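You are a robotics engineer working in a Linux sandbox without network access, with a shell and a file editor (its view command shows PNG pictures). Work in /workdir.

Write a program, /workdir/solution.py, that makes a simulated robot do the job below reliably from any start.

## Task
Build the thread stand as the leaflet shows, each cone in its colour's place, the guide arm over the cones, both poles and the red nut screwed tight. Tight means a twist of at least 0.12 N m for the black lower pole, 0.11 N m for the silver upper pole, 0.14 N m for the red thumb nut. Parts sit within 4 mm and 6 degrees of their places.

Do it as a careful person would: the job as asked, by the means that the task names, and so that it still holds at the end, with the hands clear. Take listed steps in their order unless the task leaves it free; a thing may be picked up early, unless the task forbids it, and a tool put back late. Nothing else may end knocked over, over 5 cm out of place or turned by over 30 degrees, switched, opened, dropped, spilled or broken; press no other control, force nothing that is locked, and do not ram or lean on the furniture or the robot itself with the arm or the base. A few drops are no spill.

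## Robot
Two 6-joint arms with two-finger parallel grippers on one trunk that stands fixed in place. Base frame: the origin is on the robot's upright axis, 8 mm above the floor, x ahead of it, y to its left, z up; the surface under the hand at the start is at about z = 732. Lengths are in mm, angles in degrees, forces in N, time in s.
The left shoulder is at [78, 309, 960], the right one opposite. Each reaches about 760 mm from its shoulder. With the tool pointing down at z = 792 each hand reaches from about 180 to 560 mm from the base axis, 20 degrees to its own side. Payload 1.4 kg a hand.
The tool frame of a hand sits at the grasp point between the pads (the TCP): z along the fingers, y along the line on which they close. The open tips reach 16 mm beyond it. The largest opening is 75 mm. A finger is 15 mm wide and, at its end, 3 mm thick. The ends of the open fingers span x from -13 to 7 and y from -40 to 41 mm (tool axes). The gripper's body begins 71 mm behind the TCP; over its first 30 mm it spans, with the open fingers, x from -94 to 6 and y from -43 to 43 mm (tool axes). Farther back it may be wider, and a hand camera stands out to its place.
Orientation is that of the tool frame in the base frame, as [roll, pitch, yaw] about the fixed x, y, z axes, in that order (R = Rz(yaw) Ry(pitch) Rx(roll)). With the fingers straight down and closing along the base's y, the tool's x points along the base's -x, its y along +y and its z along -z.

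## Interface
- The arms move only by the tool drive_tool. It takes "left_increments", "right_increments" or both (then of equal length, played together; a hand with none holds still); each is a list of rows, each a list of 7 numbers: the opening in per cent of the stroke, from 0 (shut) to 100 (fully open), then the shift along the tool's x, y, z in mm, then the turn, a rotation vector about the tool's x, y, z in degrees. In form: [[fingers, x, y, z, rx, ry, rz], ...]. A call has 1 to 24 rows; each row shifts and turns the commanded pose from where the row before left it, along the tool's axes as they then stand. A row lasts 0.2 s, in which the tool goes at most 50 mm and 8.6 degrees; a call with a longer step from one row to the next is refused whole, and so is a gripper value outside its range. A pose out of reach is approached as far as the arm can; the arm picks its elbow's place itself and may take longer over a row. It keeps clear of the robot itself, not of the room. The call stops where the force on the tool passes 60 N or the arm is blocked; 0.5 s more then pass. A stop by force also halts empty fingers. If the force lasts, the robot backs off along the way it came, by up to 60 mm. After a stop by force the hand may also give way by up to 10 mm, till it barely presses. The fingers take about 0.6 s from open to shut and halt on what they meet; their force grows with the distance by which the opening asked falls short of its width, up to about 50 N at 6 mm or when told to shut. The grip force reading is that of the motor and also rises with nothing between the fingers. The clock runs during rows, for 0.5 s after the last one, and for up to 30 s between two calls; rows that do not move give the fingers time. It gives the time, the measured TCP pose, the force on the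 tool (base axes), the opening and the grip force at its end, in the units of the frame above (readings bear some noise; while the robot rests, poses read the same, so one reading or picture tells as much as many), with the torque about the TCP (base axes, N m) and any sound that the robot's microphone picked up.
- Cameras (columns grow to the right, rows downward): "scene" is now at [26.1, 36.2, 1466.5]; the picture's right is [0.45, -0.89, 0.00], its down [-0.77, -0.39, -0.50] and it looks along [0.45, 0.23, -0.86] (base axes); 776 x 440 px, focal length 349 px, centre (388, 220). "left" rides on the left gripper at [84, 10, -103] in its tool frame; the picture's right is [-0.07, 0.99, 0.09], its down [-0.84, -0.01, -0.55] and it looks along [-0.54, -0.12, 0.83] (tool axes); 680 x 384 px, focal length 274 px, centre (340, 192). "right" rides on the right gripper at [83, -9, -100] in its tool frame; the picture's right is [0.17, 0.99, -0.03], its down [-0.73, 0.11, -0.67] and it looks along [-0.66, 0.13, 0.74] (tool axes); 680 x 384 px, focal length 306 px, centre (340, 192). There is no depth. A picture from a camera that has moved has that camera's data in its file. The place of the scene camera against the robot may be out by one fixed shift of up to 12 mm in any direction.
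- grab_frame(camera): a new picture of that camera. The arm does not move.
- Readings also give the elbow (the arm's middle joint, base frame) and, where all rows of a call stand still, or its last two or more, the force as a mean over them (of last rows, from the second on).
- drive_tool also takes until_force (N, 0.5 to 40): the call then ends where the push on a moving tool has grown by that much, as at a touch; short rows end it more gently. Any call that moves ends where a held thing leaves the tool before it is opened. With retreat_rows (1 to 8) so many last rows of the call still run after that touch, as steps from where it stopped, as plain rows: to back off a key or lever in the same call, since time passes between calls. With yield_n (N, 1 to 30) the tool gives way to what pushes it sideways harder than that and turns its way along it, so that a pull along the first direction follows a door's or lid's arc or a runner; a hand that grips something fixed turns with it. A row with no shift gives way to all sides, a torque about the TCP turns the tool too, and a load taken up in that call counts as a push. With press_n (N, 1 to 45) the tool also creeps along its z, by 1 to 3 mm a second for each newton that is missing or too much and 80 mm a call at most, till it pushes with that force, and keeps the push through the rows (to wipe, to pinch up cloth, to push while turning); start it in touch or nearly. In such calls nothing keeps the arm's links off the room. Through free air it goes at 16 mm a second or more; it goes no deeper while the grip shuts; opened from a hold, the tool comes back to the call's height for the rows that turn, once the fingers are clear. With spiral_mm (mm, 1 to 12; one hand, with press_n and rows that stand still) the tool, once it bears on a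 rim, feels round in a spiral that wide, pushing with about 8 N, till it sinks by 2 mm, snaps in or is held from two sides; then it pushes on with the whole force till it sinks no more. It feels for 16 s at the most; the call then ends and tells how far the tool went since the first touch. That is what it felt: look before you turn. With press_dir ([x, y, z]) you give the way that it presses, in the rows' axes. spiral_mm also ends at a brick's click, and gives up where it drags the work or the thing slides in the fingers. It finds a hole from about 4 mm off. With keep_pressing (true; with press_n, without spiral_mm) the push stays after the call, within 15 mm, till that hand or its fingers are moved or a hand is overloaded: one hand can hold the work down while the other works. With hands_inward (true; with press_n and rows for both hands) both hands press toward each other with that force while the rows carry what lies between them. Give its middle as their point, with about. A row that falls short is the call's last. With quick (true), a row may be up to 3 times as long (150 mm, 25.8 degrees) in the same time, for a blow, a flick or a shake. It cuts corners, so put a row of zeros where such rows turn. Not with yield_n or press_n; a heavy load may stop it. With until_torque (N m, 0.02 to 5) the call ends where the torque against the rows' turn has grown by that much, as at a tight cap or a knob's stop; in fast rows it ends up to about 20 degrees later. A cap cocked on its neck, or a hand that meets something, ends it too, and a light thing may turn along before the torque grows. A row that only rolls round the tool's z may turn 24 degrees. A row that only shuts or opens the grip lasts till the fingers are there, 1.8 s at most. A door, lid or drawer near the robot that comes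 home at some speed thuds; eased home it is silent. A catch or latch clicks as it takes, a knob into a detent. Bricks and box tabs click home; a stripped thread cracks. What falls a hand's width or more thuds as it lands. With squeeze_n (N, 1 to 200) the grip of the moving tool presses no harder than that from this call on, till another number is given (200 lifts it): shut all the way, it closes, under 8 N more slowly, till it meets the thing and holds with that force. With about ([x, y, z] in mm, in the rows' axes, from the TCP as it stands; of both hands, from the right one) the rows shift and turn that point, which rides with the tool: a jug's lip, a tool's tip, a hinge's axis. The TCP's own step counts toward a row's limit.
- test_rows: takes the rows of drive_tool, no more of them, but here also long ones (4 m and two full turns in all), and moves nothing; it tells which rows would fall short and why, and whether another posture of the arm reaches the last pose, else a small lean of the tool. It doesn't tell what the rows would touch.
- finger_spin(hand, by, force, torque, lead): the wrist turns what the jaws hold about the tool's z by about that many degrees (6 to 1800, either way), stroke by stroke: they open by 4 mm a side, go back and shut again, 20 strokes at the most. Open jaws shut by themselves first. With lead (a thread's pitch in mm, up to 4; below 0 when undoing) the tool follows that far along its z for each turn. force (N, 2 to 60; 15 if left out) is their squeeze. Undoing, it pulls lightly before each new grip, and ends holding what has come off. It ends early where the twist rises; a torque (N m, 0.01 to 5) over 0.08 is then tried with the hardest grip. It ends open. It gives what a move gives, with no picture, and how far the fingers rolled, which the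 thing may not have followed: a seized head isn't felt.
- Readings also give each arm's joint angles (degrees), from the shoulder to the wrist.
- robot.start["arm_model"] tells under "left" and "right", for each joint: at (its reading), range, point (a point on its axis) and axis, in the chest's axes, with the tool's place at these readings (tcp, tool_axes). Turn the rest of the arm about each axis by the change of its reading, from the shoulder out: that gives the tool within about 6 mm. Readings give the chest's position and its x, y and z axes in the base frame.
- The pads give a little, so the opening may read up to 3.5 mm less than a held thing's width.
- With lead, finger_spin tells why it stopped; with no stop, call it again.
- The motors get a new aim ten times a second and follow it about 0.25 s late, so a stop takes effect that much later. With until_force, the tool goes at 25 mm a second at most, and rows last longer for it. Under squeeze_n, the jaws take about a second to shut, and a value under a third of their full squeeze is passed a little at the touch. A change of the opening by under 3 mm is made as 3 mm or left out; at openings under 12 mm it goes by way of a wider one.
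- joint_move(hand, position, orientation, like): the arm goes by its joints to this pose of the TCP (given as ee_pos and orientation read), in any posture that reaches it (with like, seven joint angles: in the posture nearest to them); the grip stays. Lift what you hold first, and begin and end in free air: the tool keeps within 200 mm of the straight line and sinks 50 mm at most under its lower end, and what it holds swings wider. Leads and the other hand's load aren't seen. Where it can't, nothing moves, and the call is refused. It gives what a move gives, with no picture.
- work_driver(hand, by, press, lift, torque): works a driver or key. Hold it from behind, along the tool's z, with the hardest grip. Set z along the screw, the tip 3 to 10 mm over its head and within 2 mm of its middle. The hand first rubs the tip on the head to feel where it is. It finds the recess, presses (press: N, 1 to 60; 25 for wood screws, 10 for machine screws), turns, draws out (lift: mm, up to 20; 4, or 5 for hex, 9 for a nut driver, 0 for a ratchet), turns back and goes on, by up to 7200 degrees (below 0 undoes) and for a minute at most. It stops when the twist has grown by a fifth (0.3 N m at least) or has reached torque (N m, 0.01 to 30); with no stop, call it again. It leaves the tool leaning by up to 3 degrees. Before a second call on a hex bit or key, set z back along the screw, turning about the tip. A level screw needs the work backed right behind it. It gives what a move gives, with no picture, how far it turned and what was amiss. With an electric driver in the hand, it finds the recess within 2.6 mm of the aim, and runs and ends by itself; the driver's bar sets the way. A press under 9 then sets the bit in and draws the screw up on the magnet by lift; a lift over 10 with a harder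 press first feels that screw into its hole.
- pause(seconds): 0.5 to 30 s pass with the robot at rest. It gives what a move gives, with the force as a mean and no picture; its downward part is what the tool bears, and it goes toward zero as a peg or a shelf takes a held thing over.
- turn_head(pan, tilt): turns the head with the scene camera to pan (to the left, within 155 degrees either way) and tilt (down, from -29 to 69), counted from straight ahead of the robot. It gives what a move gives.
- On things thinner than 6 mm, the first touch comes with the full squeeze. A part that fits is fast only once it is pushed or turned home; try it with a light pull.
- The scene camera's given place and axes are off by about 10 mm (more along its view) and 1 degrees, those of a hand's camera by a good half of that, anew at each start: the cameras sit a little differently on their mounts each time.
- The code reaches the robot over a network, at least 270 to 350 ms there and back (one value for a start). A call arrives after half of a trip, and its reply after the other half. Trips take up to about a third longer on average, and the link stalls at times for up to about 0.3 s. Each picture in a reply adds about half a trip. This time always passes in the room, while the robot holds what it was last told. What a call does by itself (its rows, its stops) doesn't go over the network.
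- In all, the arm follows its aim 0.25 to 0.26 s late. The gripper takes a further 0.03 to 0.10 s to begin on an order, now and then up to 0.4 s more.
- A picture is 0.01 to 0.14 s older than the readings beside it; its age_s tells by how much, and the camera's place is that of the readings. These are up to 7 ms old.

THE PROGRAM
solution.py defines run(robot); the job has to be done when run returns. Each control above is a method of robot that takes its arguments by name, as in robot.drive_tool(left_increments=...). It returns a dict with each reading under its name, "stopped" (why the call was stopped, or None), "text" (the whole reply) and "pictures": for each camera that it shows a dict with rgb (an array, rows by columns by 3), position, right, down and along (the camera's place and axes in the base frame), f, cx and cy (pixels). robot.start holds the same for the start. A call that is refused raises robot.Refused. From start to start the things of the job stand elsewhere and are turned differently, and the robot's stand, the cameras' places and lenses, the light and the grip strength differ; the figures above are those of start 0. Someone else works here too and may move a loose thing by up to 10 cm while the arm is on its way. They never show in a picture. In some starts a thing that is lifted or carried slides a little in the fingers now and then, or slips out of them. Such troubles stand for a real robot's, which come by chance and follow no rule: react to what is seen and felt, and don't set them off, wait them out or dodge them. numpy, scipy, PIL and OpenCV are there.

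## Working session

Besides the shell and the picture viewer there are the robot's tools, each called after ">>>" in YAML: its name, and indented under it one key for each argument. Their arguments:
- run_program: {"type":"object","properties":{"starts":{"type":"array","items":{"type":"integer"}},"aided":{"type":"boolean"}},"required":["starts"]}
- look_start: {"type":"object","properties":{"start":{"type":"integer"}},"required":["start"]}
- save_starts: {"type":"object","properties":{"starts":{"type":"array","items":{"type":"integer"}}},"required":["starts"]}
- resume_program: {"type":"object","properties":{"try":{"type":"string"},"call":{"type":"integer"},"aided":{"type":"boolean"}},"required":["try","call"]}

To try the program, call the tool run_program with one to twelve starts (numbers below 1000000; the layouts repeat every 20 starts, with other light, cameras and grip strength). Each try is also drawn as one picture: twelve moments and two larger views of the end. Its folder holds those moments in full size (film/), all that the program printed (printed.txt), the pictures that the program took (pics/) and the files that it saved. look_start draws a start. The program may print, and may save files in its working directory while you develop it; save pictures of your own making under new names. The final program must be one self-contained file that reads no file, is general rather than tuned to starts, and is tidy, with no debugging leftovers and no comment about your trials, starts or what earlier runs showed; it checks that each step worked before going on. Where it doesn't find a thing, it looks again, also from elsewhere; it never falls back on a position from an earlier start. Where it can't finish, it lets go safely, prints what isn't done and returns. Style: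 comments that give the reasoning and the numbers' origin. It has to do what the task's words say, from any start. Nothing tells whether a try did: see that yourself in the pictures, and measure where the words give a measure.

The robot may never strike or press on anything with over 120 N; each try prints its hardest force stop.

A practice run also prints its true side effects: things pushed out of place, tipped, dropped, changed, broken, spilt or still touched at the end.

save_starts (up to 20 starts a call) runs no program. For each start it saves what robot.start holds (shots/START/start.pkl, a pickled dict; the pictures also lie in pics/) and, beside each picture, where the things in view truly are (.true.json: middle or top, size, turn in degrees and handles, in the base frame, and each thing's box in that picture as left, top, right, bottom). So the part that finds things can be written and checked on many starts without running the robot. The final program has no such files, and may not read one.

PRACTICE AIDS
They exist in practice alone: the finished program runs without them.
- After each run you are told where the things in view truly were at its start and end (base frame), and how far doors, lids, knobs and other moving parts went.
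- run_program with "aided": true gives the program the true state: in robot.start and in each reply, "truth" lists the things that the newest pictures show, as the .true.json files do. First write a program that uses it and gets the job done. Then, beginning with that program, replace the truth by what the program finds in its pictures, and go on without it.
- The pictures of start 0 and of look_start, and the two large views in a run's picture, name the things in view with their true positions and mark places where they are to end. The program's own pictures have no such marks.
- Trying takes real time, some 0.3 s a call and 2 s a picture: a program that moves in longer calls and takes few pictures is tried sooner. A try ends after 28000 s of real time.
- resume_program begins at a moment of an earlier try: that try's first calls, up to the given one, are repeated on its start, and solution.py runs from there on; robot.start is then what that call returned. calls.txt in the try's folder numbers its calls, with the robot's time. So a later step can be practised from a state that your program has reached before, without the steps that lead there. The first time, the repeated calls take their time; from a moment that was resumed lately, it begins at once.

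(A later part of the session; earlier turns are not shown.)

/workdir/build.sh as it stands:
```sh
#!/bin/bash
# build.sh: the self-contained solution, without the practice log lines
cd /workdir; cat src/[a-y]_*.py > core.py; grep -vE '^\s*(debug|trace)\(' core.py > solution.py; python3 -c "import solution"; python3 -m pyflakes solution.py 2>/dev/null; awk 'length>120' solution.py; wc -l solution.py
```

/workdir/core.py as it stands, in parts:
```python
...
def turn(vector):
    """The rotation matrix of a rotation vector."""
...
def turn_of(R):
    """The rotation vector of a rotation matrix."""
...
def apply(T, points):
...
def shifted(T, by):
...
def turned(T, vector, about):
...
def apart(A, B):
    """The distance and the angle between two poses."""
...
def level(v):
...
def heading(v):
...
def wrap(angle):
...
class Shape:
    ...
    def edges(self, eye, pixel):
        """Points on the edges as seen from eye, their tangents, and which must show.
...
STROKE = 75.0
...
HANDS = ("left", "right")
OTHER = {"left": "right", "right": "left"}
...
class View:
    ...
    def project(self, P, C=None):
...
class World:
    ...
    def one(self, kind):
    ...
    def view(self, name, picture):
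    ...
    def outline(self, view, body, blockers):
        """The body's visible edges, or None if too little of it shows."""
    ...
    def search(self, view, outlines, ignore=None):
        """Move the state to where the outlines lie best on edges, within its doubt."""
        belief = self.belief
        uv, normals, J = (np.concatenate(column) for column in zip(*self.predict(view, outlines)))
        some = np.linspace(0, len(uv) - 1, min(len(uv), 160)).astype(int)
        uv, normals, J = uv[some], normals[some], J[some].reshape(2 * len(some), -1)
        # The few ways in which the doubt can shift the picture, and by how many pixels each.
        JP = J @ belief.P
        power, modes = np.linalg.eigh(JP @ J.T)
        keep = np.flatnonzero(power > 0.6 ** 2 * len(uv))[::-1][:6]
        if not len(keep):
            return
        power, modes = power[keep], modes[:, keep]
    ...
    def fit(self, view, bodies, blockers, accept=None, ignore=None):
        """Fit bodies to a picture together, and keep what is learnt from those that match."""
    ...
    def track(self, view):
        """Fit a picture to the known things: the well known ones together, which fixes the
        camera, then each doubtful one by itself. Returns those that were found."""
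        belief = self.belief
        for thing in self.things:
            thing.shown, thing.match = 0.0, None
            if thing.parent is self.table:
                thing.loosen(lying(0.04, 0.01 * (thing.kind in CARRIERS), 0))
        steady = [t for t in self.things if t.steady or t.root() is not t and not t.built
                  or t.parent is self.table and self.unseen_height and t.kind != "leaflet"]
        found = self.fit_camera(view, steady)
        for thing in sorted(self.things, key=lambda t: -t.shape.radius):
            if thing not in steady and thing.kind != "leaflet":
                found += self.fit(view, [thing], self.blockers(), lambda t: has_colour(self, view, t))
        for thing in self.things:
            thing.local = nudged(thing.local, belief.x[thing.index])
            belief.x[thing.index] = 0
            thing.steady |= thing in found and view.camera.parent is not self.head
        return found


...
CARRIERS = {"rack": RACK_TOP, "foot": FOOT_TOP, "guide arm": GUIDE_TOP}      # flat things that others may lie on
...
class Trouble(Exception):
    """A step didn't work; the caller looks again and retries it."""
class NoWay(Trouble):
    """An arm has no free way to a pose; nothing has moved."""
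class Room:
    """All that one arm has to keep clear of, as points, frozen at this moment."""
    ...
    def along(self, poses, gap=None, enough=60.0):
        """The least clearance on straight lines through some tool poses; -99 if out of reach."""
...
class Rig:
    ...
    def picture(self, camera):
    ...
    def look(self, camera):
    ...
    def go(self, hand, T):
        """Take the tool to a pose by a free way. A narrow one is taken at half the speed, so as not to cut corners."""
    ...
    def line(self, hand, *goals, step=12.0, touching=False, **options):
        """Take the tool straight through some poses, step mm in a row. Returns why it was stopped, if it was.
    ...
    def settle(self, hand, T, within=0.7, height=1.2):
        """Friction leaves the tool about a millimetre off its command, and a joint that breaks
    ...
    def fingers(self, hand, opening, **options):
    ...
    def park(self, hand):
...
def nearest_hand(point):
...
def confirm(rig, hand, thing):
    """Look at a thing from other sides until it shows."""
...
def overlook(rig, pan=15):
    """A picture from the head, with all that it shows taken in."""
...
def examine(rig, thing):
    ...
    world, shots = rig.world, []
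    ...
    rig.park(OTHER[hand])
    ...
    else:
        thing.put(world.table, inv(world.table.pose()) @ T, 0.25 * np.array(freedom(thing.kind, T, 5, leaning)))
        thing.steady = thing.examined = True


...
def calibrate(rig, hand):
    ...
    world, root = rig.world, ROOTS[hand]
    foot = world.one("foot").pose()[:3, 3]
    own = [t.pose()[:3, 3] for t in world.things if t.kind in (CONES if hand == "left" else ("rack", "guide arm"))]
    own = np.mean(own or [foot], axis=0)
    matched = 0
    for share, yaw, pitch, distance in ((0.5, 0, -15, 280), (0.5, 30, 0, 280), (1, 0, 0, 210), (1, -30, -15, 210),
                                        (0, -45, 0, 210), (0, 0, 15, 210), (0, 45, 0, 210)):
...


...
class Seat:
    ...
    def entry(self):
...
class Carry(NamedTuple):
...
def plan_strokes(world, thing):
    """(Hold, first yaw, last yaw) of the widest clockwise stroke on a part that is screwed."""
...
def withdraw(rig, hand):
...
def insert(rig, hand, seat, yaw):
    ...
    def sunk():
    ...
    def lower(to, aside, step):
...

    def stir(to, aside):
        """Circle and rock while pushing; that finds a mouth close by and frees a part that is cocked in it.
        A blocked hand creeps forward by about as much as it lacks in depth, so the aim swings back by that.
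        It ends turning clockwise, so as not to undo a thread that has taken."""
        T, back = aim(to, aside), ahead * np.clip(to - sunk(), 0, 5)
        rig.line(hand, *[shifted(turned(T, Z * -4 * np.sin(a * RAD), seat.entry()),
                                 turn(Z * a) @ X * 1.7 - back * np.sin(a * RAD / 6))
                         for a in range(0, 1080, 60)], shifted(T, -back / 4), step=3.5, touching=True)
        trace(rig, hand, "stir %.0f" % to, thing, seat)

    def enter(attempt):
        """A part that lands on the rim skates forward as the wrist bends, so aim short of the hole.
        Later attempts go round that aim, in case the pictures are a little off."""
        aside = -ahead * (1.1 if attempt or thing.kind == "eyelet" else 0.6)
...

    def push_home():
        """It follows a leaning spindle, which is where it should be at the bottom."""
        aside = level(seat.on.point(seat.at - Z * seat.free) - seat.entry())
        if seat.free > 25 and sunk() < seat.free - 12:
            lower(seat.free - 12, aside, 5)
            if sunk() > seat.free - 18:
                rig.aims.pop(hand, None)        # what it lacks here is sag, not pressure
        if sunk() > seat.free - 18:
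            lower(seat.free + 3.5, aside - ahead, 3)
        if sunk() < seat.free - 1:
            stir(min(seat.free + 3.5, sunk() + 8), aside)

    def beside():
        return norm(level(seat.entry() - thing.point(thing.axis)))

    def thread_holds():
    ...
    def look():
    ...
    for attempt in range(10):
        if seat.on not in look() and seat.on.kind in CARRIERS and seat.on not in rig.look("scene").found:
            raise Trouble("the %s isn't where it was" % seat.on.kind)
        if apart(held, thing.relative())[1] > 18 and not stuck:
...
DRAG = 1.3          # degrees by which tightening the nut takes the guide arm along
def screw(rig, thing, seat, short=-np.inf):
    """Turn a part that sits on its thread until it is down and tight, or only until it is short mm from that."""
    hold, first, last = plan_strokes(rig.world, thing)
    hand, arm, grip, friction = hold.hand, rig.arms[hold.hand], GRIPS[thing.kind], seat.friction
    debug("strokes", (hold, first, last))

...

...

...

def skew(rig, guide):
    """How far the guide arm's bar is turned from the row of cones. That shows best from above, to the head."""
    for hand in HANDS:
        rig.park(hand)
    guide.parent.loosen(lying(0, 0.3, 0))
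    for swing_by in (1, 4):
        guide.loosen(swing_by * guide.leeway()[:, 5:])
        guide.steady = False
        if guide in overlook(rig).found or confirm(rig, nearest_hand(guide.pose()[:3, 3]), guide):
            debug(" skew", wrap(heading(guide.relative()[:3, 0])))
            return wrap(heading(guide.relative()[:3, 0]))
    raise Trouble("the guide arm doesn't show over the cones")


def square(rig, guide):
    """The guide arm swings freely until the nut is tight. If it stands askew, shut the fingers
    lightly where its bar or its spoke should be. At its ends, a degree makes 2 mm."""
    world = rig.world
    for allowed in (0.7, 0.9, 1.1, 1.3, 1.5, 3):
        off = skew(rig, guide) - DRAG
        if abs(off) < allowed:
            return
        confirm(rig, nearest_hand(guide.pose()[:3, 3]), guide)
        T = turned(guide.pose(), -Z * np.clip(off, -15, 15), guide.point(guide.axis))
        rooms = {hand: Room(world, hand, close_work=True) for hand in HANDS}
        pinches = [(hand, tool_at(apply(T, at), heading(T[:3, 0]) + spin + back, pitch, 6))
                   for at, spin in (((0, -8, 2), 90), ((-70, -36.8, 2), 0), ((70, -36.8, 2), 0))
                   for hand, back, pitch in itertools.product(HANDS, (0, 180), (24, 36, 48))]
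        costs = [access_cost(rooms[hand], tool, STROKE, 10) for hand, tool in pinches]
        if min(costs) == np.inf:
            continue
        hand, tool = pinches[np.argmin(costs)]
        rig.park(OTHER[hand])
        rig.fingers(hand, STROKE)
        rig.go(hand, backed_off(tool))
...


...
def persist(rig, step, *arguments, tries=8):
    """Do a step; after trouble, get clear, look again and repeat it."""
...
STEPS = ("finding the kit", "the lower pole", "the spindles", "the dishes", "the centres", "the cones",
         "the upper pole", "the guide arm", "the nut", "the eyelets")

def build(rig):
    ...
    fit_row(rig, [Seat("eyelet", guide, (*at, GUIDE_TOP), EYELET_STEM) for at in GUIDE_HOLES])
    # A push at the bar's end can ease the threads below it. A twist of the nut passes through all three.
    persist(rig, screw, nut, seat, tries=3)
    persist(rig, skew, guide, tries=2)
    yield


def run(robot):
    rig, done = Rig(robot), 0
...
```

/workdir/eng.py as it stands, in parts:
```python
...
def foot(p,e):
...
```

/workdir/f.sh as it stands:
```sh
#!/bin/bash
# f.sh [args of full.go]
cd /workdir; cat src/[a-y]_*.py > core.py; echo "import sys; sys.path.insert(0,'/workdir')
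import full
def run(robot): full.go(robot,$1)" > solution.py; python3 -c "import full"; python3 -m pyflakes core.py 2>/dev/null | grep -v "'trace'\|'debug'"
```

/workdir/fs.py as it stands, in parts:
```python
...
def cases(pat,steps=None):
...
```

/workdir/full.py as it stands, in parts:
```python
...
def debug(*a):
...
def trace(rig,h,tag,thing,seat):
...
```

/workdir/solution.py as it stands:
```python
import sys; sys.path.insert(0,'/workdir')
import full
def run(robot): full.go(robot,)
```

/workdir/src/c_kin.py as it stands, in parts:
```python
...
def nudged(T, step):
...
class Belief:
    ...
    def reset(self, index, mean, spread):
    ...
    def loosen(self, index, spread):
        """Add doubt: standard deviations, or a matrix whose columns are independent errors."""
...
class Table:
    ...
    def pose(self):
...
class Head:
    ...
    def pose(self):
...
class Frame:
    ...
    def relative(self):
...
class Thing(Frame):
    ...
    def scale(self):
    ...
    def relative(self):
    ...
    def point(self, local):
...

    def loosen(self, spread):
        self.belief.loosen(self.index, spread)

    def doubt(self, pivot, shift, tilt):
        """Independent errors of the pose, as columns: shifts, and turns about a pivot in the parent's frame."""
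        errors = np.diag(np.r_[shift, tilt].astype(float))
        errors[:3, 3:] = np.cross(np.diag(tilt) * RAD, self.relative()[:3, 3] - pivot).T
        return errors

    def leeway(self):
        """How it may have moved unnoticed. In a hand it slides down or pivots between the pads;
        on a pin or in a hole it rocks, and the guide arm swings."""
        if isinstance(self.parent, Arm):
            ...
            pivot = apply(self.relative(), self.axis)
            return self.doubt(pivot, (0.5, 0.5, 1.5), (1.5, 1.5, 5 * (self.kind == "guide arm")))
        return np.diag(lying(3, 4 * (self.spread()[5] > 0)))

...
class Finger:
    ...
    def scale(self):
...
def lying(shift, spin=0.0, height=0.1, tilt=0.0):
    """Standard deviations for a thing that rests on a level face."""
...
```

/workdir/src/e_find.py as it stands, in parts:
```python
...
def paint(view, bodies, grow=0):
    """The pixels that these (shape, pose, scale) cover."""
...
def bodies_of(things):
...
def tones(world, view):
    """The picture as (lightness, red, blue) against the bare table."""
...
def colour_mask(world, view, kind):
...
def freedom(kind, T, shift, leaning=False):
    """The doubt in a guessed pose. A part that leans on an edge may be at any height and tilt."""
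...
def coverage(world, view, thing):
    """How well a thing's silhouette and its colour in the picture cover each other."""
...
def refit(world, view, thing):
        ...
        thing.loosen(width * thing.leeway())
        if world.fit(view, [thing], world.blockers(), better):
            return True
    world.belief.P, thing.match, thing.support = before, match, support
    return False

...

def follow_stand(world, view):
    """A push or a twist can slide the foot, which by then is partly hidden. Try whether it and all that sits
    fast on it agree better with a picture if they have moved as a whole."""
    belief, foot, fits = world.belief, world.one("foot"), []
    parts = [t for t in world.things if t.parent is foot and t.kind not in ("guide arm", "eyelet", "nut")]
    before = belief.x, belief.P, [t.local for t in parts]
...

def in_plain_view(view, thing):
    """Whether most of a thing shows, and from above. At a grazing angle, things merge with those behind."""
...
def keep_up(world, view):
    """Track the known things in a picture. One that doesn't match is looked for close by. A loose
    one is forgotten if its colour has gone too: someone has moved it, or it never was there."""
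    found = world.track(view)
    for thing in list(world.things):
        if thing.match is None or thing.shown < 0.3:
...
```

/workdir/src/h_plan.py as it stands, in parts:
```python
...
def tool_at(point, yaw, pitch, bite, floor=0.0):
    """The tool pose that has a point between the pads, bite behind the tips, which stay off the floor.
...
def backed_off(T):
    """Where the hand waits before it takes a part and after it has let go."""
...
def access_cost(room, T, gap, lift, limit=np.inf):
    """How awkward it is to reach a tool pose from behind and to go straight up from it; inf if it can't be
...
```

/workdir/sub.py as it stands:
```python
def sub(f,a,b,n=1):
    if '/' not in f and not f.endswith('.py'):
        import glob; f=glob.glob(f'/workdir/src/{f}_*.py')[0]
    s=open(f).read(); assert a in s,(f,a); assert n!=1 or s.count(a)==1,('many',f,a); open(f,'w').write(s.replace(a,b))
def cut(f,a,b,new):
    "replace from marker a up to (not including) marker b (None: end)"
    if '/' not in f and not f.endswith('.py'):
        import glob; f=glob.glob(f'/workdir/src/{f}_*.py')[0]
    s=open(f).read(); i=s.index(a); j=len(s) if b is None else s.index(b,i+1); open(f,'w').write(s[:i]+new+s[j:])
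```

```bash
cd /workdir && python3 - <<'E'
from sub import *
cut('e','def follow_stand(world, view):','def in_plain_view','''def follow_stand(world, view, foot):
    """A push or a twist can slide the foot, which by then is partly hidden. Try whether it and the parts
    that sit fast on it agree better with a picture if they have moved as a whole."""
    belief, fits = world.belief, []
    parts = [t for t in world.things if t.parent is foot and t.kind not in ("guide arm", "eyelet")]
    homes = [shifted(t.home, Z * (t.local - t.home)[2, 3] * (t.kind in THREADS)) for t in parts]
    before, places = (belief.x, belief.P), [t.local for t in parts]
    for thing, home in zip(parts, homes):
        thing.local = home
    blockers = world.blockers()
    shown = [t for t in [foot, *parts] if world.outline(view, t, blockers)]
    for width in (0.05, 1, 2.5) if foot in shown else ():
        belief.x, belief.P = before[0].copy(), np.zeros_like(before[1])
        foot.loosen(width * lying(3, 4, 0))
        world.fit(view, shown, blockers)
        fits.append((np.mean([t.support for t in shown + [foot] * 2]), foot.relative()))
    belief.x, belief.P = before
    support, T = max(fits, key=lambda fit: fit[0], default=(0, None))
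    # A stand at rest gains up to 0.03 by the freedom, one that has slid by 2 mm more than 0.1.
    if support > 0.8 and support > fits[0][0] + 0.06:
        debug("stand moved", apart(foot.relative(), T), "%.2f>%.2f" % (fits[0][0], support))
        foot.put(world.table, T, lying(1, 0.7))
        for thing in parts:
            thing.loosen(0.3 * thing.leeway())
    else:
        for thing, place in zip(parts, places):
            thing.local = place


''')
sub('e','''    found = world.track(view)
    for thing in list(world.things):''','''    foot = world.one("foot")
    if foot and view.camera.parent is world.head and not world.unseen_height and foot.parent is world.table:
        follow_stand(world, view, foot)
    found = world.track(view)
    for thing in list(world.things):''')
sub('g','0.25 * np.array(freedom(thing.kind, T, 5, leaning)))','0.25 * freedom(thing.kind, T, 5, leaning))')
sub('c','''        on a pin or in a hole it rocks, and the guide arm swings."""''','''        on a pin or in a hole it rocks. The guide arm swings and droops, but keeps its height, as a tight part does."""''')
sub('c','''            return self.doubt(pivot, (0.5, 0.5, 1.5), (1.5, 1.5, 5 * (self.kind == "guide arm")))
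''','''            if self.kind == "guide arm":
                return self.doubt(pivot, (0.5, 0.5, 0.2), (1.5, 0.5, 5))
            return self.doubt(pivot, (0.5, 0.5, 1.5 if self.twist is None else 0.1), (1.5, 1.5, 0))
''')
cut('i','    def push_home():','    def beside():','''    def push_home():
        """It follows a leaning spindle, which is where it should be at the bottom. The last stretch goes
        in steps, since a hand that is blocked far from its aim would shove the stand away."""
        aside, bottom = level(seat.on.point(seat.at - Z * seat.free) - seat.entry()), seat.free + 3.5
        if sunk() < seat.free - 30:
            lower(seat.free - 12, aside, 5)
            if sunk() > seat.free - 18:
                rig.aims.pop(hand, None)        # what it lacks here is sag, not pressure
        for to in (bottom - 18, bottom - 9, bottom):
            if to - sunk() < 15 and (to - sunk() > 4 or to == bottom):
                lower(to, aside - ahead, 3)
        if sunk() < seat.free - 1:
            stir(min(bottom, sunk() + 8), aside)

''')
cut('i','    def stir(to, aside):','    def enter(attempt):','''    def stir(to, aside):
        """Circle and rock while pushing; that finds a mouth close by and frees a part that is cocked in it.
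        A blocked hand creeps forward by about as much as it lacks in depth, so the aim swings back by that.
        It ends turning clockwise, so as not to undo a thread that has taken. The nut only turns that way,
        as it could take the pole along."""
        T, back, angles = aim(to, aside), ahead * np.clip(to - sunk(), 0, 5), np.arange(0, 1081, 60)
        spins = angles / 135 if thing.kind == "nut" else 4 * np.sin(angles * RAD)
        shifts = [turn(Z * a) @ X * 1.7 - back * np.sin(a * RAD / 6) for a in angles[:-1]] + [-back / 4]
        rig.line(hand, *[shifted(turned(T, -Z * spin, seat.entry()), shift) for spin, shift in zip(spins, shifts)],
                 step=3.5, touching=True)
        trace(rig, hand, "stir %.0f" % to, thing, seat)

''')
sub('i','''        if seat.on not in look() and seat.on.kind in CARRIERS and seat.on not in rig.look("scene").found:
''','''        if (seat.on not in look() or attempt) and seat.on not in overlook(rig).found and seat.on.kind in CARRIERS:
''')
E
grep -n "steady" src/*.py | cut -c1-160
```

```text
src/c_kin.py:259:        self.steady = False     # a hand's camera has seen it since it last moved
src/c_kin.py:281:        self.parent, self.local, self.steady, self.examined = parent, local, False, False
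src/d_world.py:318:        steady = [t for t in self.things if t.steady or t.root() is not t and not t.built
src/d_world.py:320:        found = self.fit_camera(view, steady)
src/d_world.py:322:            if thing not in steady and thing.kind != "leaflet":
src/d_world.py:327:            thing.steady |= thing in found and view.camera.parent is not self.head
src/g_look.py:86:        thing.steady = thing.examined = True
src/g_look.py:115:                and (not t.steady or kind == "eyelet" or kind in world.missed)]
src/i_skills.py:351:        guide.steady = False
```

```bash
cd /workdir && python3 - <<'E'
from sub import *
sub('i','''        if (seat.on not in look() or attempt) and seat.on not in overlook(rig).found and seat.on.kind in CARRIERS:
''','''        if attempt:
            follow_stand(world, rig.picture("scene"))
        if seat.on not in look() and seat.on.kind in CARRIERS and seat.on not in rig.look("scene").found:
''')
sub('e','def follow_stand(world, view, foot):','def follow_stand(world, view):')
sub('e','''    belief, fits = world.belief, []
    parts = [t for t in world.things if t.parent is foot''','''    belief, foot, fits = world.belief, world.one("foot"), []
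    parts = [t for t in world.things if t.parent is foot''')
sub('e','''    foot = world.one("foot")
    if foot and view.camera.parent is world.head and not world.unseen_height and foot.parent is world.table:
        follow_stand(world, view, foot)
''','''    if view.camera.parent is world.head and any(t.built for t in world.things):
        follow_stand(world, view)
''')
sub('i','''    hold, first, last = plan_strokes(rig.world, thing)
    hand, arm, grip, friction''','''    follow_stand(rig.world, rig.picture("scene"))
    hold, first, last = plan_strokes(rig.world, thing)
    hand, arm, grip, friction''')
cut('i','def skew(rig, guide):','def square(','''def skew(rig, guide):
    """How far the guide arm's bar is turned from the row of cones. That shows best from above, to the head."""
    for hand in HANDS:
        rig.park(hand)
    guide.parent.loosen(lying(0.2, 0.6, 0))
    if not fit_swing(rig.world, overlook(rig), guide) and not confirm(rig, nearest_hand(guide.pose()[:3, 3]), guide):
        raise Trouble("the guide arm doesn't show over the cones")
    debug(" skew", wrap(heading(guide.relative()[:3, 0])))
    return wrap(heading(guide.relative()[:3, 0]))


''')
sub('e','''def in_plain_view(view, thing):''','''def fit_swing(world, view, guide):
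    """Find how far the guide arm has swung on its pole: roughly by its green, then by its edges."""
    def covered(angle):
        guide.local = turned(guide.home, Z * angle, apply(guide.home, guide.axis))
        return coverage(world, view, guide)

    covered(max(range(-180, 180, 3), key=covered))
    world.belief.reset(guide.index, 0, guide.leeway() * (0.5, 0.5, 1, 1, 0.4, 0.6))
    return bool(world.fit(view, [guide], world.blockers()))


def in_plain_view(view, thing):''')
E
./f.sh
cat > p.py <<'E'
from fs import *
core.debug=print
for d,step,m,rig,w,v,tr in cases('029',(22,24,26,27,28,30,31)):
    g=w.one('guide arm');f=g.parent;t0=time.time()
    f.loosen(lying(0.2,0.6,0));keep_up(w,v);old=wrap(heading(g.relative()[:3,0]));ok=fit_swing(w,v,g);T=g.relative()
    print(d[-3:],step,m,'true %.0f'%wrap(tr['guide arm']['yaw']-tr['foot']['yaw']),'tracked %.1f new %.1f'%(old,wrap(heading(T[:3,0]))),ok,'%.2f'%g.support,turn_of(turn(-Z*heading(T[:3,0]))@T[:3,:3])[:2],apply(T,g.axis*g.scale())/g.scale()-apply(g.home,g.axis),'%.1fs'%(time.time()-t0))
E
python3 p.py; python3 gy.py 029 | cut -c1-250; grep skew runs/029_start31[3478]/d/out.txt | grep -v done | awk '{printf "%s %.1f; ", substr($1,15,3) substr($1,28), $3}'
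```

```text
307 22 1000 true 1 tracked 0.5 new 0.8 True 0.92 [-0.1  -0.01] [-0.02  0.01  0.  ] 0.6s
307 24 1033 true 1 tracked 0.7 new 0.7 True 0.94 [-0.41 -0.01] [-0.02 -0.   -0.  ] 0.6s
307 26 1050 true 31 tracked 0.8 new 30.6 True 0.90 [-0.35  0.26] [ 0.06 -0.    0.02] 0.6s
307 28 1266 true 1 tracked 2.2 new 0.7 True 0.93 [-0.47 -0.  ] [-0.02  0.01  0.  ] 0.5s
307 30 1298 true 1 tracked 0.4 new 0.7 True 1.00 [-0.84  0.03] [-0.01 -0.02  0.01] 0.6s
307 31 1332 true 1 tracked 0.8 new 0.7 True 0.96 [-0.73 -0.  ] [ 0.   -0.02 -0.01] 0.6s
stand moved (np.float64(14.621711858003406), np.float64(13.637598138966009)) 0.58>0.94
309 22 1146 true 20 tracked 19.8 new 19.5 True 0.97 [ 1.83 -0.39] [-0.3   1.35 -0.  ] 0.6s
stand moved (np.float64(14.687257216317057), np.float64(13.767881444503729)) 0.56>0.95
309 24 1214 true 15 tracked 14.8 new 14.4 True 0.98 [ 0.01 -0.02] [-0.04  0.52 -0.  ] 0.7s
stand moved (np.float64(14.399941584575538), np.float64(13.496914667769)) 0.58>0.93
309 26 1234 true 45 tracked 1.1 new 44.5 True 0.93 [ 0.05 -0.09] [0.02 0.02 0.01] 0.6s
313 22 1005 true 0 tracked 0.6 new 0.5 True 0.81 [1.34 0.05] [-0.02 -0.02  0.02] 0.6s
313 24 1071 true -1 tracked 1.2 new -0.2 True 0.96 [-0.12 -0.01] [-0.05  0.02  0.03] 0.6s
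313 26 1089 true 28 tracked -0.6 new 29.2 True 0.97 [-0.48  0.23] [-0.02  0.03  0.02] 0.6s
stand moved (np.float64(4.848409889630492), np.float64(1.5061082098326068)) 0.71>0.92
314 22 1009 true 2 tracked 0.4 new 1.2 True 0.85 [ 1.2  -0.07] [-0.02 -0.05 -0.02] 0.7s
stand moved (np.float64(6.233991837421543), np.float64(2.4739466678276845)) 0.66>0.92
314 24 1092 true 0 tracked 0.8 new -0.6 True 0.91 [-0.24 -0.01] [ 0.01 -0.01  0.01] 0.7s
stand moved (np.float64(5.7942932341537885), np.float64(2.6248747812953512)) 0.68>0.92
314 26 1110 true 29 tracked 1.9 new 28.7 True 0.96 [ 0.21 -0.08] [0.05 0.02 0.04] 0.7s
stand moved (np.float64(5.378911734893617), np.float64(4.806793851714848)) 0.61>0.96
316 22 1046 true -6 tracked -0.2 new -6.4 True 0.92 [1.29 0.12] [-0.03 -0.04 -0.02] 0.6s
stand moved (np.float64(5.396695254563406), np.float64(4.694109256471669)) 0.58>0.95
316 24 1107 true -5 tracked 1.3 new -5.0 True 0.95 [-0.24 -0.06] [-0.01  0.01  0.01] 0.6s
stand moved (np.float64(5.389061868421401), np.float64(4.480768506370423)) 0.56>0.94
316 26 1128 true 24 tracked 24.2 new 0.0 False 0.49 [0. 0.] [0. 0. 0.] 0.8s
stand moved (np.float64(4.881518041433415), np.float64(3.352554403066311)) 0.63>0.96
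316 28 1261 true -5 tracked -5.3 new -5.1 True 0.96 [-0.05 -0.01] [-0.    0.37  0.  ] 0.8s
stand moved (np.float64(4.471477940923171), np.float64(3.680308494681119)) 0.57>0.96
316 30 1301 true -5 tracked -1.3 new -5.3 True 0.98 [-0.58 -0.06] [-0.01  0.01 -0.  ] 0.6s
stand moved (np.float64(4.527182084162746), np.float64(3.6431957143034706)) 0.57>0.95
316 31 1335 true -5 tracked -1.2 new -5.0 True 0.89 [-0.33 -0.05] [-0.03 -0.01 -0.01] 0.7s
317 22 990 true 0 tracked 0.4 new -0.3 True 0.92 [0.51 0.05] [-0.01 -0.04 -0.02] 0.6s
317 24 1079 true 0 tracked 6.8 new 0.8 True 0.92 [-0.9   0.03] [-0.02 -0.03  0.01] 0.7s
317 26 1098 true 30 tracked 0.7 new 30.4 True 0.85 [-0.44  0.22] [-0.02  0.03  0.03] 0.8s
317 28 1180 true 1 tracked 1.8 new 0.7 True 0.96 [-0.91  0.01] [-0.03 -0.    0.01] 0.7s
317 30 1210 true 1 tracked 0.9 new 0.7 True 0.87 [-0.82  0.02] [-0.02 -0.03  0.01] 0.6s
317 31 1270 true 1 tracked 0.9 new 0.8 True 0.90 [-0.72  0.03] [-0.    0.    0.01] 0.6s
318 22 931 true 3 tracked 1.0 new 2.2 True 0.92 [ 0.64 -0.07] [-0.07 -0.   -0.01] 0.6s
318 24 1036 true 1 tracked 1.6 new 1.1 True 0.93 [-0.78 -0.  ] [-0.02  0.02  0.01] 0.6s
318 26 1050 true 31 tracked 1.1 new 30.7 True 0.95 [-0.31  0.13] [0.01 0.1  0.06] 0.7s
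318 28 1309 true 1 tracked 2.6 new 1.0 True 0.94 [-0.89 -0.  ] [-0.02  0.02  0.  ] 0.6s
318 30 1358 true 1 tracked 0.9 new 0.8 True 0.92 [-0.97 -0.03] [-0.03  0.01  0.01] 0.6s
318 31 1392 true 1 tracked 0.9 new 1.1 True 0.81 [-0.43 -0.04] [-0.02  0.04  0.02] 0.6s
319 22 1118 true -1 tracked 0.2 new -1.0 True 0.89 [0.49 0.02] [ 0.02 -0.    0.  ] 0.6s
319 24 1175 true -2 tracked 0.7 new -2.0 True 0.94 [-0.83 -0.06] [0.   0.03 0.02] 0.6s
319 26 1189 true 28 tracked -1.8 new 27.8 True 0.96 [ 0.1  -0.12] [0.05 0.09 0.08] 0.6s
319 28 1320 true -2 tracked 1.6 new -2.1 True 0.91 [-0.79 -0.05] [0.   0.03 0.02] 0.7s
319 30 1337 true 27 tracked -1.9 new 27.6 True 0.92 [-0.15  0.05] [0.05 0.08 0.06] 0.7s
320 22 1000 true 1 tracked 0.5 new 1.7 True 0.89 [ 1.27 -0.03] [-0.02 -0.02 -0.01] 0.6s
320 24 1046 true -1 tracked 0.8 new -0.6 True 0.86 [-0.33  0.02] [0.01 0.03 0.02] 0.6s
320 26 1063 true 27 tracked -0.9 new 27.6 True 0.93 [-0.33  0.15] [0.02 0.06 0.04] 0.6s
029_start307 20:1.0 21:1.0 22:1.0 23:1.0 24:1.0 25:1.0 26:31.0 27:3.0 28:1.0 29:1.0 30:1.0 31:1.0 32:1.0 33:1.0 34:1.0 end:1.0 eyelets [[-84.4, -29.5], [0.8, -27.6], [87.5, -27.1]] nut [-0.0, 47.6]
029_start309 20:15.0 21:18.0 22:20.0 23:16.0 24:15.0 25:15.0 26:45.0 end:33.0 eyelets [[158.2, 121.1]] nut [-0.8, 45.2]
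029_start313 20:0.0 21:0.0 22:0.0 23:1.0 24:-1.0 25:-1.0 26:28.0 end:28.0 eyelets [] nut [0.5, 47.4]
029_start314 20:0.0 21:1.0 22:2.0 23:2.0 24:0.0 25:0.0 26:29.0 end:29.0 eyelets [[-28.8, -293.8]] nut [0.4, 47.4]
029_start315 20:0.0 21:6.0 eyelets [] nut [0.1, 47.2]
029_start316 20:-5.0 21:-5.0 22:-6.0 23:-4.0 24:-5.0 25:-5.0 26:24.0 27:-1.0 28:-5.0 29:-5.0 30:-5.0 31:-5.0 32:-5.0 33:-5.0 34:-5.0 end:-5.0 eyelets [[-89.4, -19.4], [-5.5, -26.9], [75.4, -34.3]] nut [0.8, 45.0]
029_start317 20:0.0 21:0.0 22:0.0 23:2.0 24:0.0 25:0.0 26:30.0 27:1.0 28:1.0 29:1.0 30:1.0 31:1.0 32:1.0 33:1.0 34:1.0 end:1.0 eyelets [[-83.0, -28.0], [1.0, -27.0], [84.0, -26.0]] nut [0.0, 46.0]
029_start318 20:1.0 21:1.0 22:3.0 23:3.0 24:1.0 25:1.0 26:31.0 27:3.0 28:1.0 29:1.0 30:1.0 31:1.0 32:1.0 33:1.0 34:1.0 end:1.0 eyelets [[-81.2, -28.3], [1.4, -26.6], [83.9, -25.0]] nut [-0.1, 45.7]
029_start319 20:0.0 21:0.0 22:-1.0 23:1.0 24:-2.0 25:-2.0 26:28.0 27:3.0 28:-2.0 29:-2.0 30:27.0 31:3.0 32:-2.0 33:-2.0 34:-2.0 35:-2.0 36:-2.0 eyelets [[-89.0, -23.6], [-3.3, -28.4], [81.7, -31.1]] nut [-0.2, 46.7]
029_start320 20:0.0 21:2.0 22:1.0 23:1.0 24:-1.0 25:-1.0 26:27.0 end:27.0 eyelets [[311.7, -54.1]] nut [0.1, 46.1]
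313:1005 0.6; 313:1020 1.3; 313:1071 -0.2; 313:1089 29.5; 313:1093 29.3; 313:1097 29.3; 313:1101 29.2; 313:1105 29.2; 313:1109 29.1; 313:1111 0.0; 313:1114 29.1; 313:1118 29.1; 313:1122 29.1; 313:1126 29.0; 313:1130 29.0; 313:1134 29.0; 313:1136 0.0; 313:1139 29.0; 313:1143 29.0; 313:1147 29.0; 313:1151 29.0; 313:1155 29.0; 313:1159 29.0; 313: 0.0; 313:core.Trouble: 0.0; 314:1009 0.7; 314:1092 2.1; 314: 0.0; 314: 0.0; 317:990 -0.9; 317:1011 1.5; 317:1079 0.1; 317:1098 -1.9; 317:1124 0.3; 317:1144 0.6; 317:1180 0.4; 317:1330 0.8; 318:931 2.1; 318:953 2.4; 318:975 -3.0; 318:995 2.3; 318:1036 1.1; 318:1057 29.4; 318:1080 23.5; 318:1103 17.2; 318:1125 12.1; 318:1144 8.6; 318:1165 7.6; 318:1184 0.0; 318:1187 5.1; 318:1206 4.1; 318:1222 3.6; 318:1242 3.6; 318:1260 2.8; 318:1278 2.6; 318:1309 0.9; 318:1446 0.8; 
```

```bash
cd /workdir && cat > p.py <<'E'
from fs import *
core.debug=print
ims=[]
for pat in ('029_start316','029_start307','029_start320'):
 for d,step,m,rig,w,v,tr in cases(pat,(26,)):
    g=w.one('guide arm');keep_up(w,v);mk=colour_mask(w,v,'guide arm');u=v.project(g.pose()[:3,3]).astype(int)
    def cov(a):
        g.local=turned(g.home,Z*a,apply(g.home,g.axis));return coverage(w,v,g)
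    print([(a,round(float(cov(a)),2)) for a in range(-6,40,3)]);cov(24 if '316' in pat else 30)
    print(np.percentile(tones(w,v)[paint(v,bodies_of([g]))],[20,50,80],axis=0))
    c=lambda im:cv2.resize(cv2.getRectSubPix(im,(180,150),(float(u[0]),float(u[1])+20)),None,fx=2,fy=2,interpolation=0)
    ims.append(np.vstack([c(v.rgb[...,::-1].astype(np.uint8)),c(np.dstack([mk*np.uint8(255)]*3))]))
cv2.imwrite('m.png',np.hstack(ims))
E
python3 p.py
```

```text
stand moved (np.float64(5.389061868421401), np.float64(4.480768506370423)) 0.56>0.94
[(-6, 0.59), (-3, 0.7), (0, 0.77), (3, 0.73), (6, 0.63), (9, 0.53), (12, 0.44), (15, 0.37), (18, 0.32), (21, 0.28), (24, 0.25), (27, 0.23), (30, 0.21), (33, 0.2), (36, 0.18), (39, 0.17)]
[[-0.48 -0.56 -0.37]
 [-0.15 -0.02 -0.02]
 [-0.11  0.   -0.  ]]
[(-6, 0.17), (-3, 0.17), (0, 0.18), (3, 0.2), (6, 0.21), (9, 0.24), (12, 0.27), (15, 0.32), (18, 0.39), (21, 0.48), (24, 0.59), (27, 0.72), (30, 0.77), (33, 0.72), (36, 0.6), (39, 0.5)]
[[-0.88 -0.67 -0.5 ]
 [-0.6  -0.55 -0.45]
 [-0.53 -0.21 -0.34]]
[(-6, 0.16), (-3, 0.17), (0, 0.18), (3, 0.19), (6, 0.22), (9, 0.25), (12, 0.3), (15, 0.37), (18, 0.45), (21, 0.55), (24, 0.66), (27, 0.76), (30, 0.76), (33, 0.64), (36, 0.53), (39, 0.44)]
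[[-0.69 -0.55 -0.43]
 [-0.53 -0.48 -0.39]
 [-0.45 -0.2  -0.2 ]]
```

View /workdir/m.png

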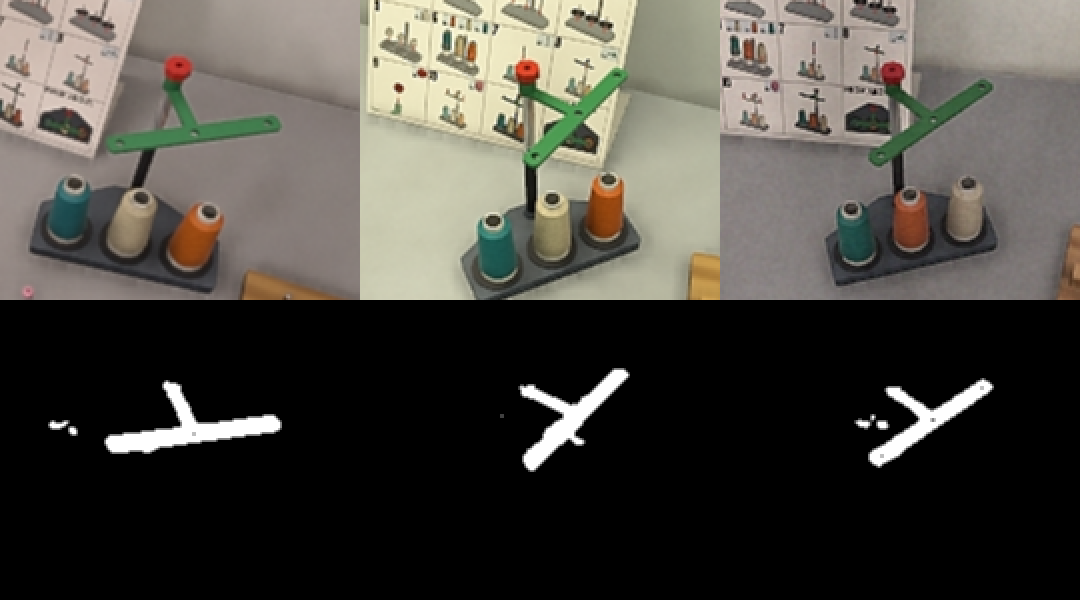

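```bash
cd /workdir && python3 - <<'E'
from sub import *
sub('c','''    def loosen(self, spread):
        self.belief.loosen(self.index, spread)
''','''    def loosen(self, spread):
        self.belief.loosen(self.index, spread)

    def absorb(self):
        """Take the filter's correction into the pose, so that the next one is small again."""
        self.local = nudged(self.local, self.belief.x[self.index])
        self.belief.x[self.index] = 0
''')
sub('d','''            thing.local = nudged(thing.local, belief.x[thing.index])
            belief.x[thing.index] = 0
''','''            thing.absorb()
''')
sub('d','''        belief = self.belief
        for thing in self.things:
            thing.shown, thing.match = 0.0, None''','''        for thing in self.things:
            thing.shown, thing.match = 0.0, None''')
sub('e','''        if world.fit(view, [thing], world.blockers(), better):
            return True
''','''        if world.fit(view, [thing], world.blockers(), better):
            thing.absorb()
            return True
''')
cut('e','def fit_swing(','def in_plain_view','''def fit_swing(world, view, guide):
    """Find how far the guide arm has swung on its pole: roughly by its green, then by its edges."""
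    def swung(angle):
        guide.local = turned(guide.home, Z * angle, apply(guide.home, guide.axis))
        return coverage(world, view, guide)

    world.belief.reset(guide.index, 0, np.zeros(6))
    swung(max(range(-180, 180, 3), key=swung))
    guide.loosen(0.6 * guide.leeway())
    return bool(world.fit(view, [guide], world.blockers()))


''')
cut('i','def square(',None,'''def square(rig, guide):
    """The guide arm swings freely until the nut is tight. If it stands askew, shut the fingers
    lightly where its bar or its spoke should be. At its ends, a degree makes 2 mm."""
    for allowed in (0.7, 0.8, 0.9, 1.0, 1.2, 1.4, 1.7, 2, 3):
        off = skew(rig, guide) - DRAG
        if abs(off) < allowed:
            return
        confirm(rig, nearest_hand(guide.pose()[:3, 3]), guide)
        hand, tool = plan_pinch(rig.world, guide, -off)
        rig.park(OTHER[hand])
        rig.fingers(hand, STROKE)
        rig.go(hand, backed_off(tool))
        rig.line(hand, tool, step=8)
        rig.look(hand)
        rig.settle(hand, tool, 0.5)
        for opening in (55, 40, 28, 0, 45):
            rig.fingers(hand, opening, squeeze_n=6)
        withdraw(rig, hand)
    raise Trouble("the guide arm stays askew")
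''')
open('src/h_plan.py','a').write('''

def plan_pinch(world, guide, swing_by):
    """(hand, tool pose) at which shutting fingers swing the guide arm so far, or as far as they open."""
    rooms = {hand: Room(world, hand, close_work=True) for hand in HANDS}
    for limit in (20, 14, 9, 5):
        T = turned(guide.pose(), Z * np.clip(swing_by, -limit, limit), guide.point(guide.axis))
        pinches = [(hand, tool_at(apply(T, at), heading(T[:3, 0]) + spin + back, pitch, 6))
                   for at, spin in (((0, -8, 2), 90), ((-70, -36.8, 2), 0), ((70, -36.8, 2), 0))
                   for hand, back, pitch in itertools.product(HANDS, (0, 180), (24, 36, 48))]
        costs = [access_cost(rooms[hand], tool, STROKE, 10) for hand, tool in pinches]
        if min(costs) < np.inf:
            debug(" pinch", limit, np.argmin(costs) // 12, "%.0f" % min(costs))
            return pinches[np.argmin(costs)]
    raise Trouble("no hand can swing the guide arm")
''')
E
./f.sh; cat > p.py <<'E'
from fs import *
S=[]
core.debug=lambda *a:S.append(a[1:])
for d,step,m,rig,w,v,tr in cases('029',(22,)):
    g=w.one('guide arm');keep_up(w,v);fit_swing(w,v,g);g.absorb();out=[]
    for a in (-40,-25,-10,-2,2,10,25,40):
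        g.local=turned(g.home,Z*a,apply(g.home,g.axis))
        try: h,T=plan_pinch(w,g,-a);out.append('%d:%s L%d p%d c%s'%(a,h[0],*S[-1]))
        except Trouble: out.append('%d:NONE'%a)
    print(d[-3:],g.parent.pose()[:2,3].round(),round(heading(g.parent.pose()[:3,0])),' | '.join(out))
E
python3 p.py
```

```text
307 [546. 166.] -51 -40:l L20 p1 c65 | -25:l L20 p1 c46 | -10:l L20 p1 c10 | -2:l L20 p1 c10 | 2:l L20 p1 c10 | 10:l L20 p1 c10 | 25:l L20 p2 c42 | 40:l L20 p2 c41
309 [585. -16.] -110 -40:r L14 p2 c5 | -25:r L14 p2 c9 | -10:r L20 p2 c11 | -2:r L20 p2 c11 | 2:r L20 p2 c11 | 10:r L20 p2 c11 | 25:r L20 p2 c62 | 40:l L14 p1 c16
313 [579. 193.] -117 -40:l L20 p1 c74 | -25:l L14 p0 c49 | -10:l L20 p0 c34 | -2:l L20 p0 c6 | 2:l L20 p0 c6 | 10:l L20 p0 c42 | 25:l L14 p0 c47 | 40:l L14 p0 c51
314 [621. 141.] -41 -40:l L20 p1 c49 | -25:l L20 p1 c41 | -10:l L20 p1 c6 | -2:l L20 p1 c6 | 2:l L20 p1 c6 | 10:l L20 p1 c6 | 25:l L14 p1 c28 | 40:l L14 p1 c26
316 [525. -50.] -90 -40:r L20 p1 c52 | -25:r L20 p1 c58 | -10:r L20 p2 c34 | -2:r L20 p0 c8 | 2:r L20 p0 c10 | 10:r L20 p2 c34 | 25:l L14 p1 c12 | 40:l L14 p1 c8
317 [579. 192.] -91 -40:l L14 p0 c49 | -25:l L14 p0 c44 | -10:l L20 p0 c34 | -2:l L20 p0 c3 | 2:l L20 p0 c3 | 10:l L20 p0 c41 | 25:l L14 p0 c57 | 40:l L20 p2 c69
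318 [462.  -3.] -79 -40:r L20 p1 c51 | -25:r L20 p1 c55 | -10:l L20 p1 c12 | -2:r L20 p0 c6 | 2:r L20 p0 c10 | 10:l L20 p1 c12 | 25:l L20 p2 c50 | 40:l L20 p2 c46
319 [569. 150.] -49 -40:l L20 p1 c55 | -25:l L20 p1 c48 | -10:l L20 p1 c9 | -2:l L20 p1 c9 | 2:l L20 p1 c9 | 10:l L20 p1 c9 | 25:l L20 p2 c41 | 40:l L20 p2 c38
320 [537. 177.] -61 -40:l L14 p0 c46 | -25:l L20 p1 c55 | -10:l L20 p2 c12 | -2:l L20 p0 c11 | 2:l L20 p2 c12 | 10:l L20 p2 c12 | 25:l L20 p2 c51 | 40:l L20 p2 c47
```

```bash
cd /workdir && python3 - <<'E'
from sub import *
sub('h','for limit in (20, 14, 9, 5):','for limit in (14, 9, 5):')
sub('h','raise Trouble("no hand can swing the guide arm")','raise NoWay("no hand can swing the guide arm")')
cut('i','def square(',None,'''def pinch(rig, guide, swing_by):
    """Swing the guide arm by shutting the fingers lightly where its bar or its spoke should be."""
    confirm(rig, nearest_hand(guide.pose()[:3, 3]), guide)
    hand, tool = plan_pinch(rig.world, guide, swing_by)
    rig.park(OTHER[hand])
    rig.fingers(hand, STROKE)
    rig.go(hand, backed_off(tool))
    rig.line(hand, tool, step=8)
    rig.look(hand)
    rig.settle(hand, tool, 0.5)
    for opening in (55, 40, 28, 0, 45):
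        rig.fingers(hand, opening, squeeze_n=6)
    withdraw(rig, hand)


def square(rig, guide):
    """The guide arm swings freely until the nut is tight, so set it straight just before.
    At its ends, a degree makes 2 mm. A pinch is good to about that, so less is asked with each."""
    for allowed in (0.7, 0.8, 0.9, 1.0, 1.2, 1.4, 1.7, 2, 4):
        off = skew(rig, guide) - DRAG
        if abs(off) < allowed:
            return
        with suppress(NoWay):
            pinch(rig, guide, -off)
    raise Trouble("the guide arm stays askew")
''')
sub('j','''    # A push at the bar's end can ease the threads below it. A twist of the nut passes through all three.
    persist(rig, screw, nut, seat, tries=3)
    persist(rig, skew, guide, tries=2)
    yield
''','''    yield
    # A push at the bar's end can ease the threads below it. A twist of the nut passes through all three.
    persist(rig, screw, nut, seat, tries=3)
    if abs(persist(rig, skew, guide, tries=2)) > 6:
        raise Trouble("the guide arm has turned away from the cones")
    yield
''')
sub('j','''"the nut", "the eyelets")''','''"the nut", "the eyelets", "the last check")''')
E
./build.sh; ./f.sh
```

```text
2706 solution.py
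```

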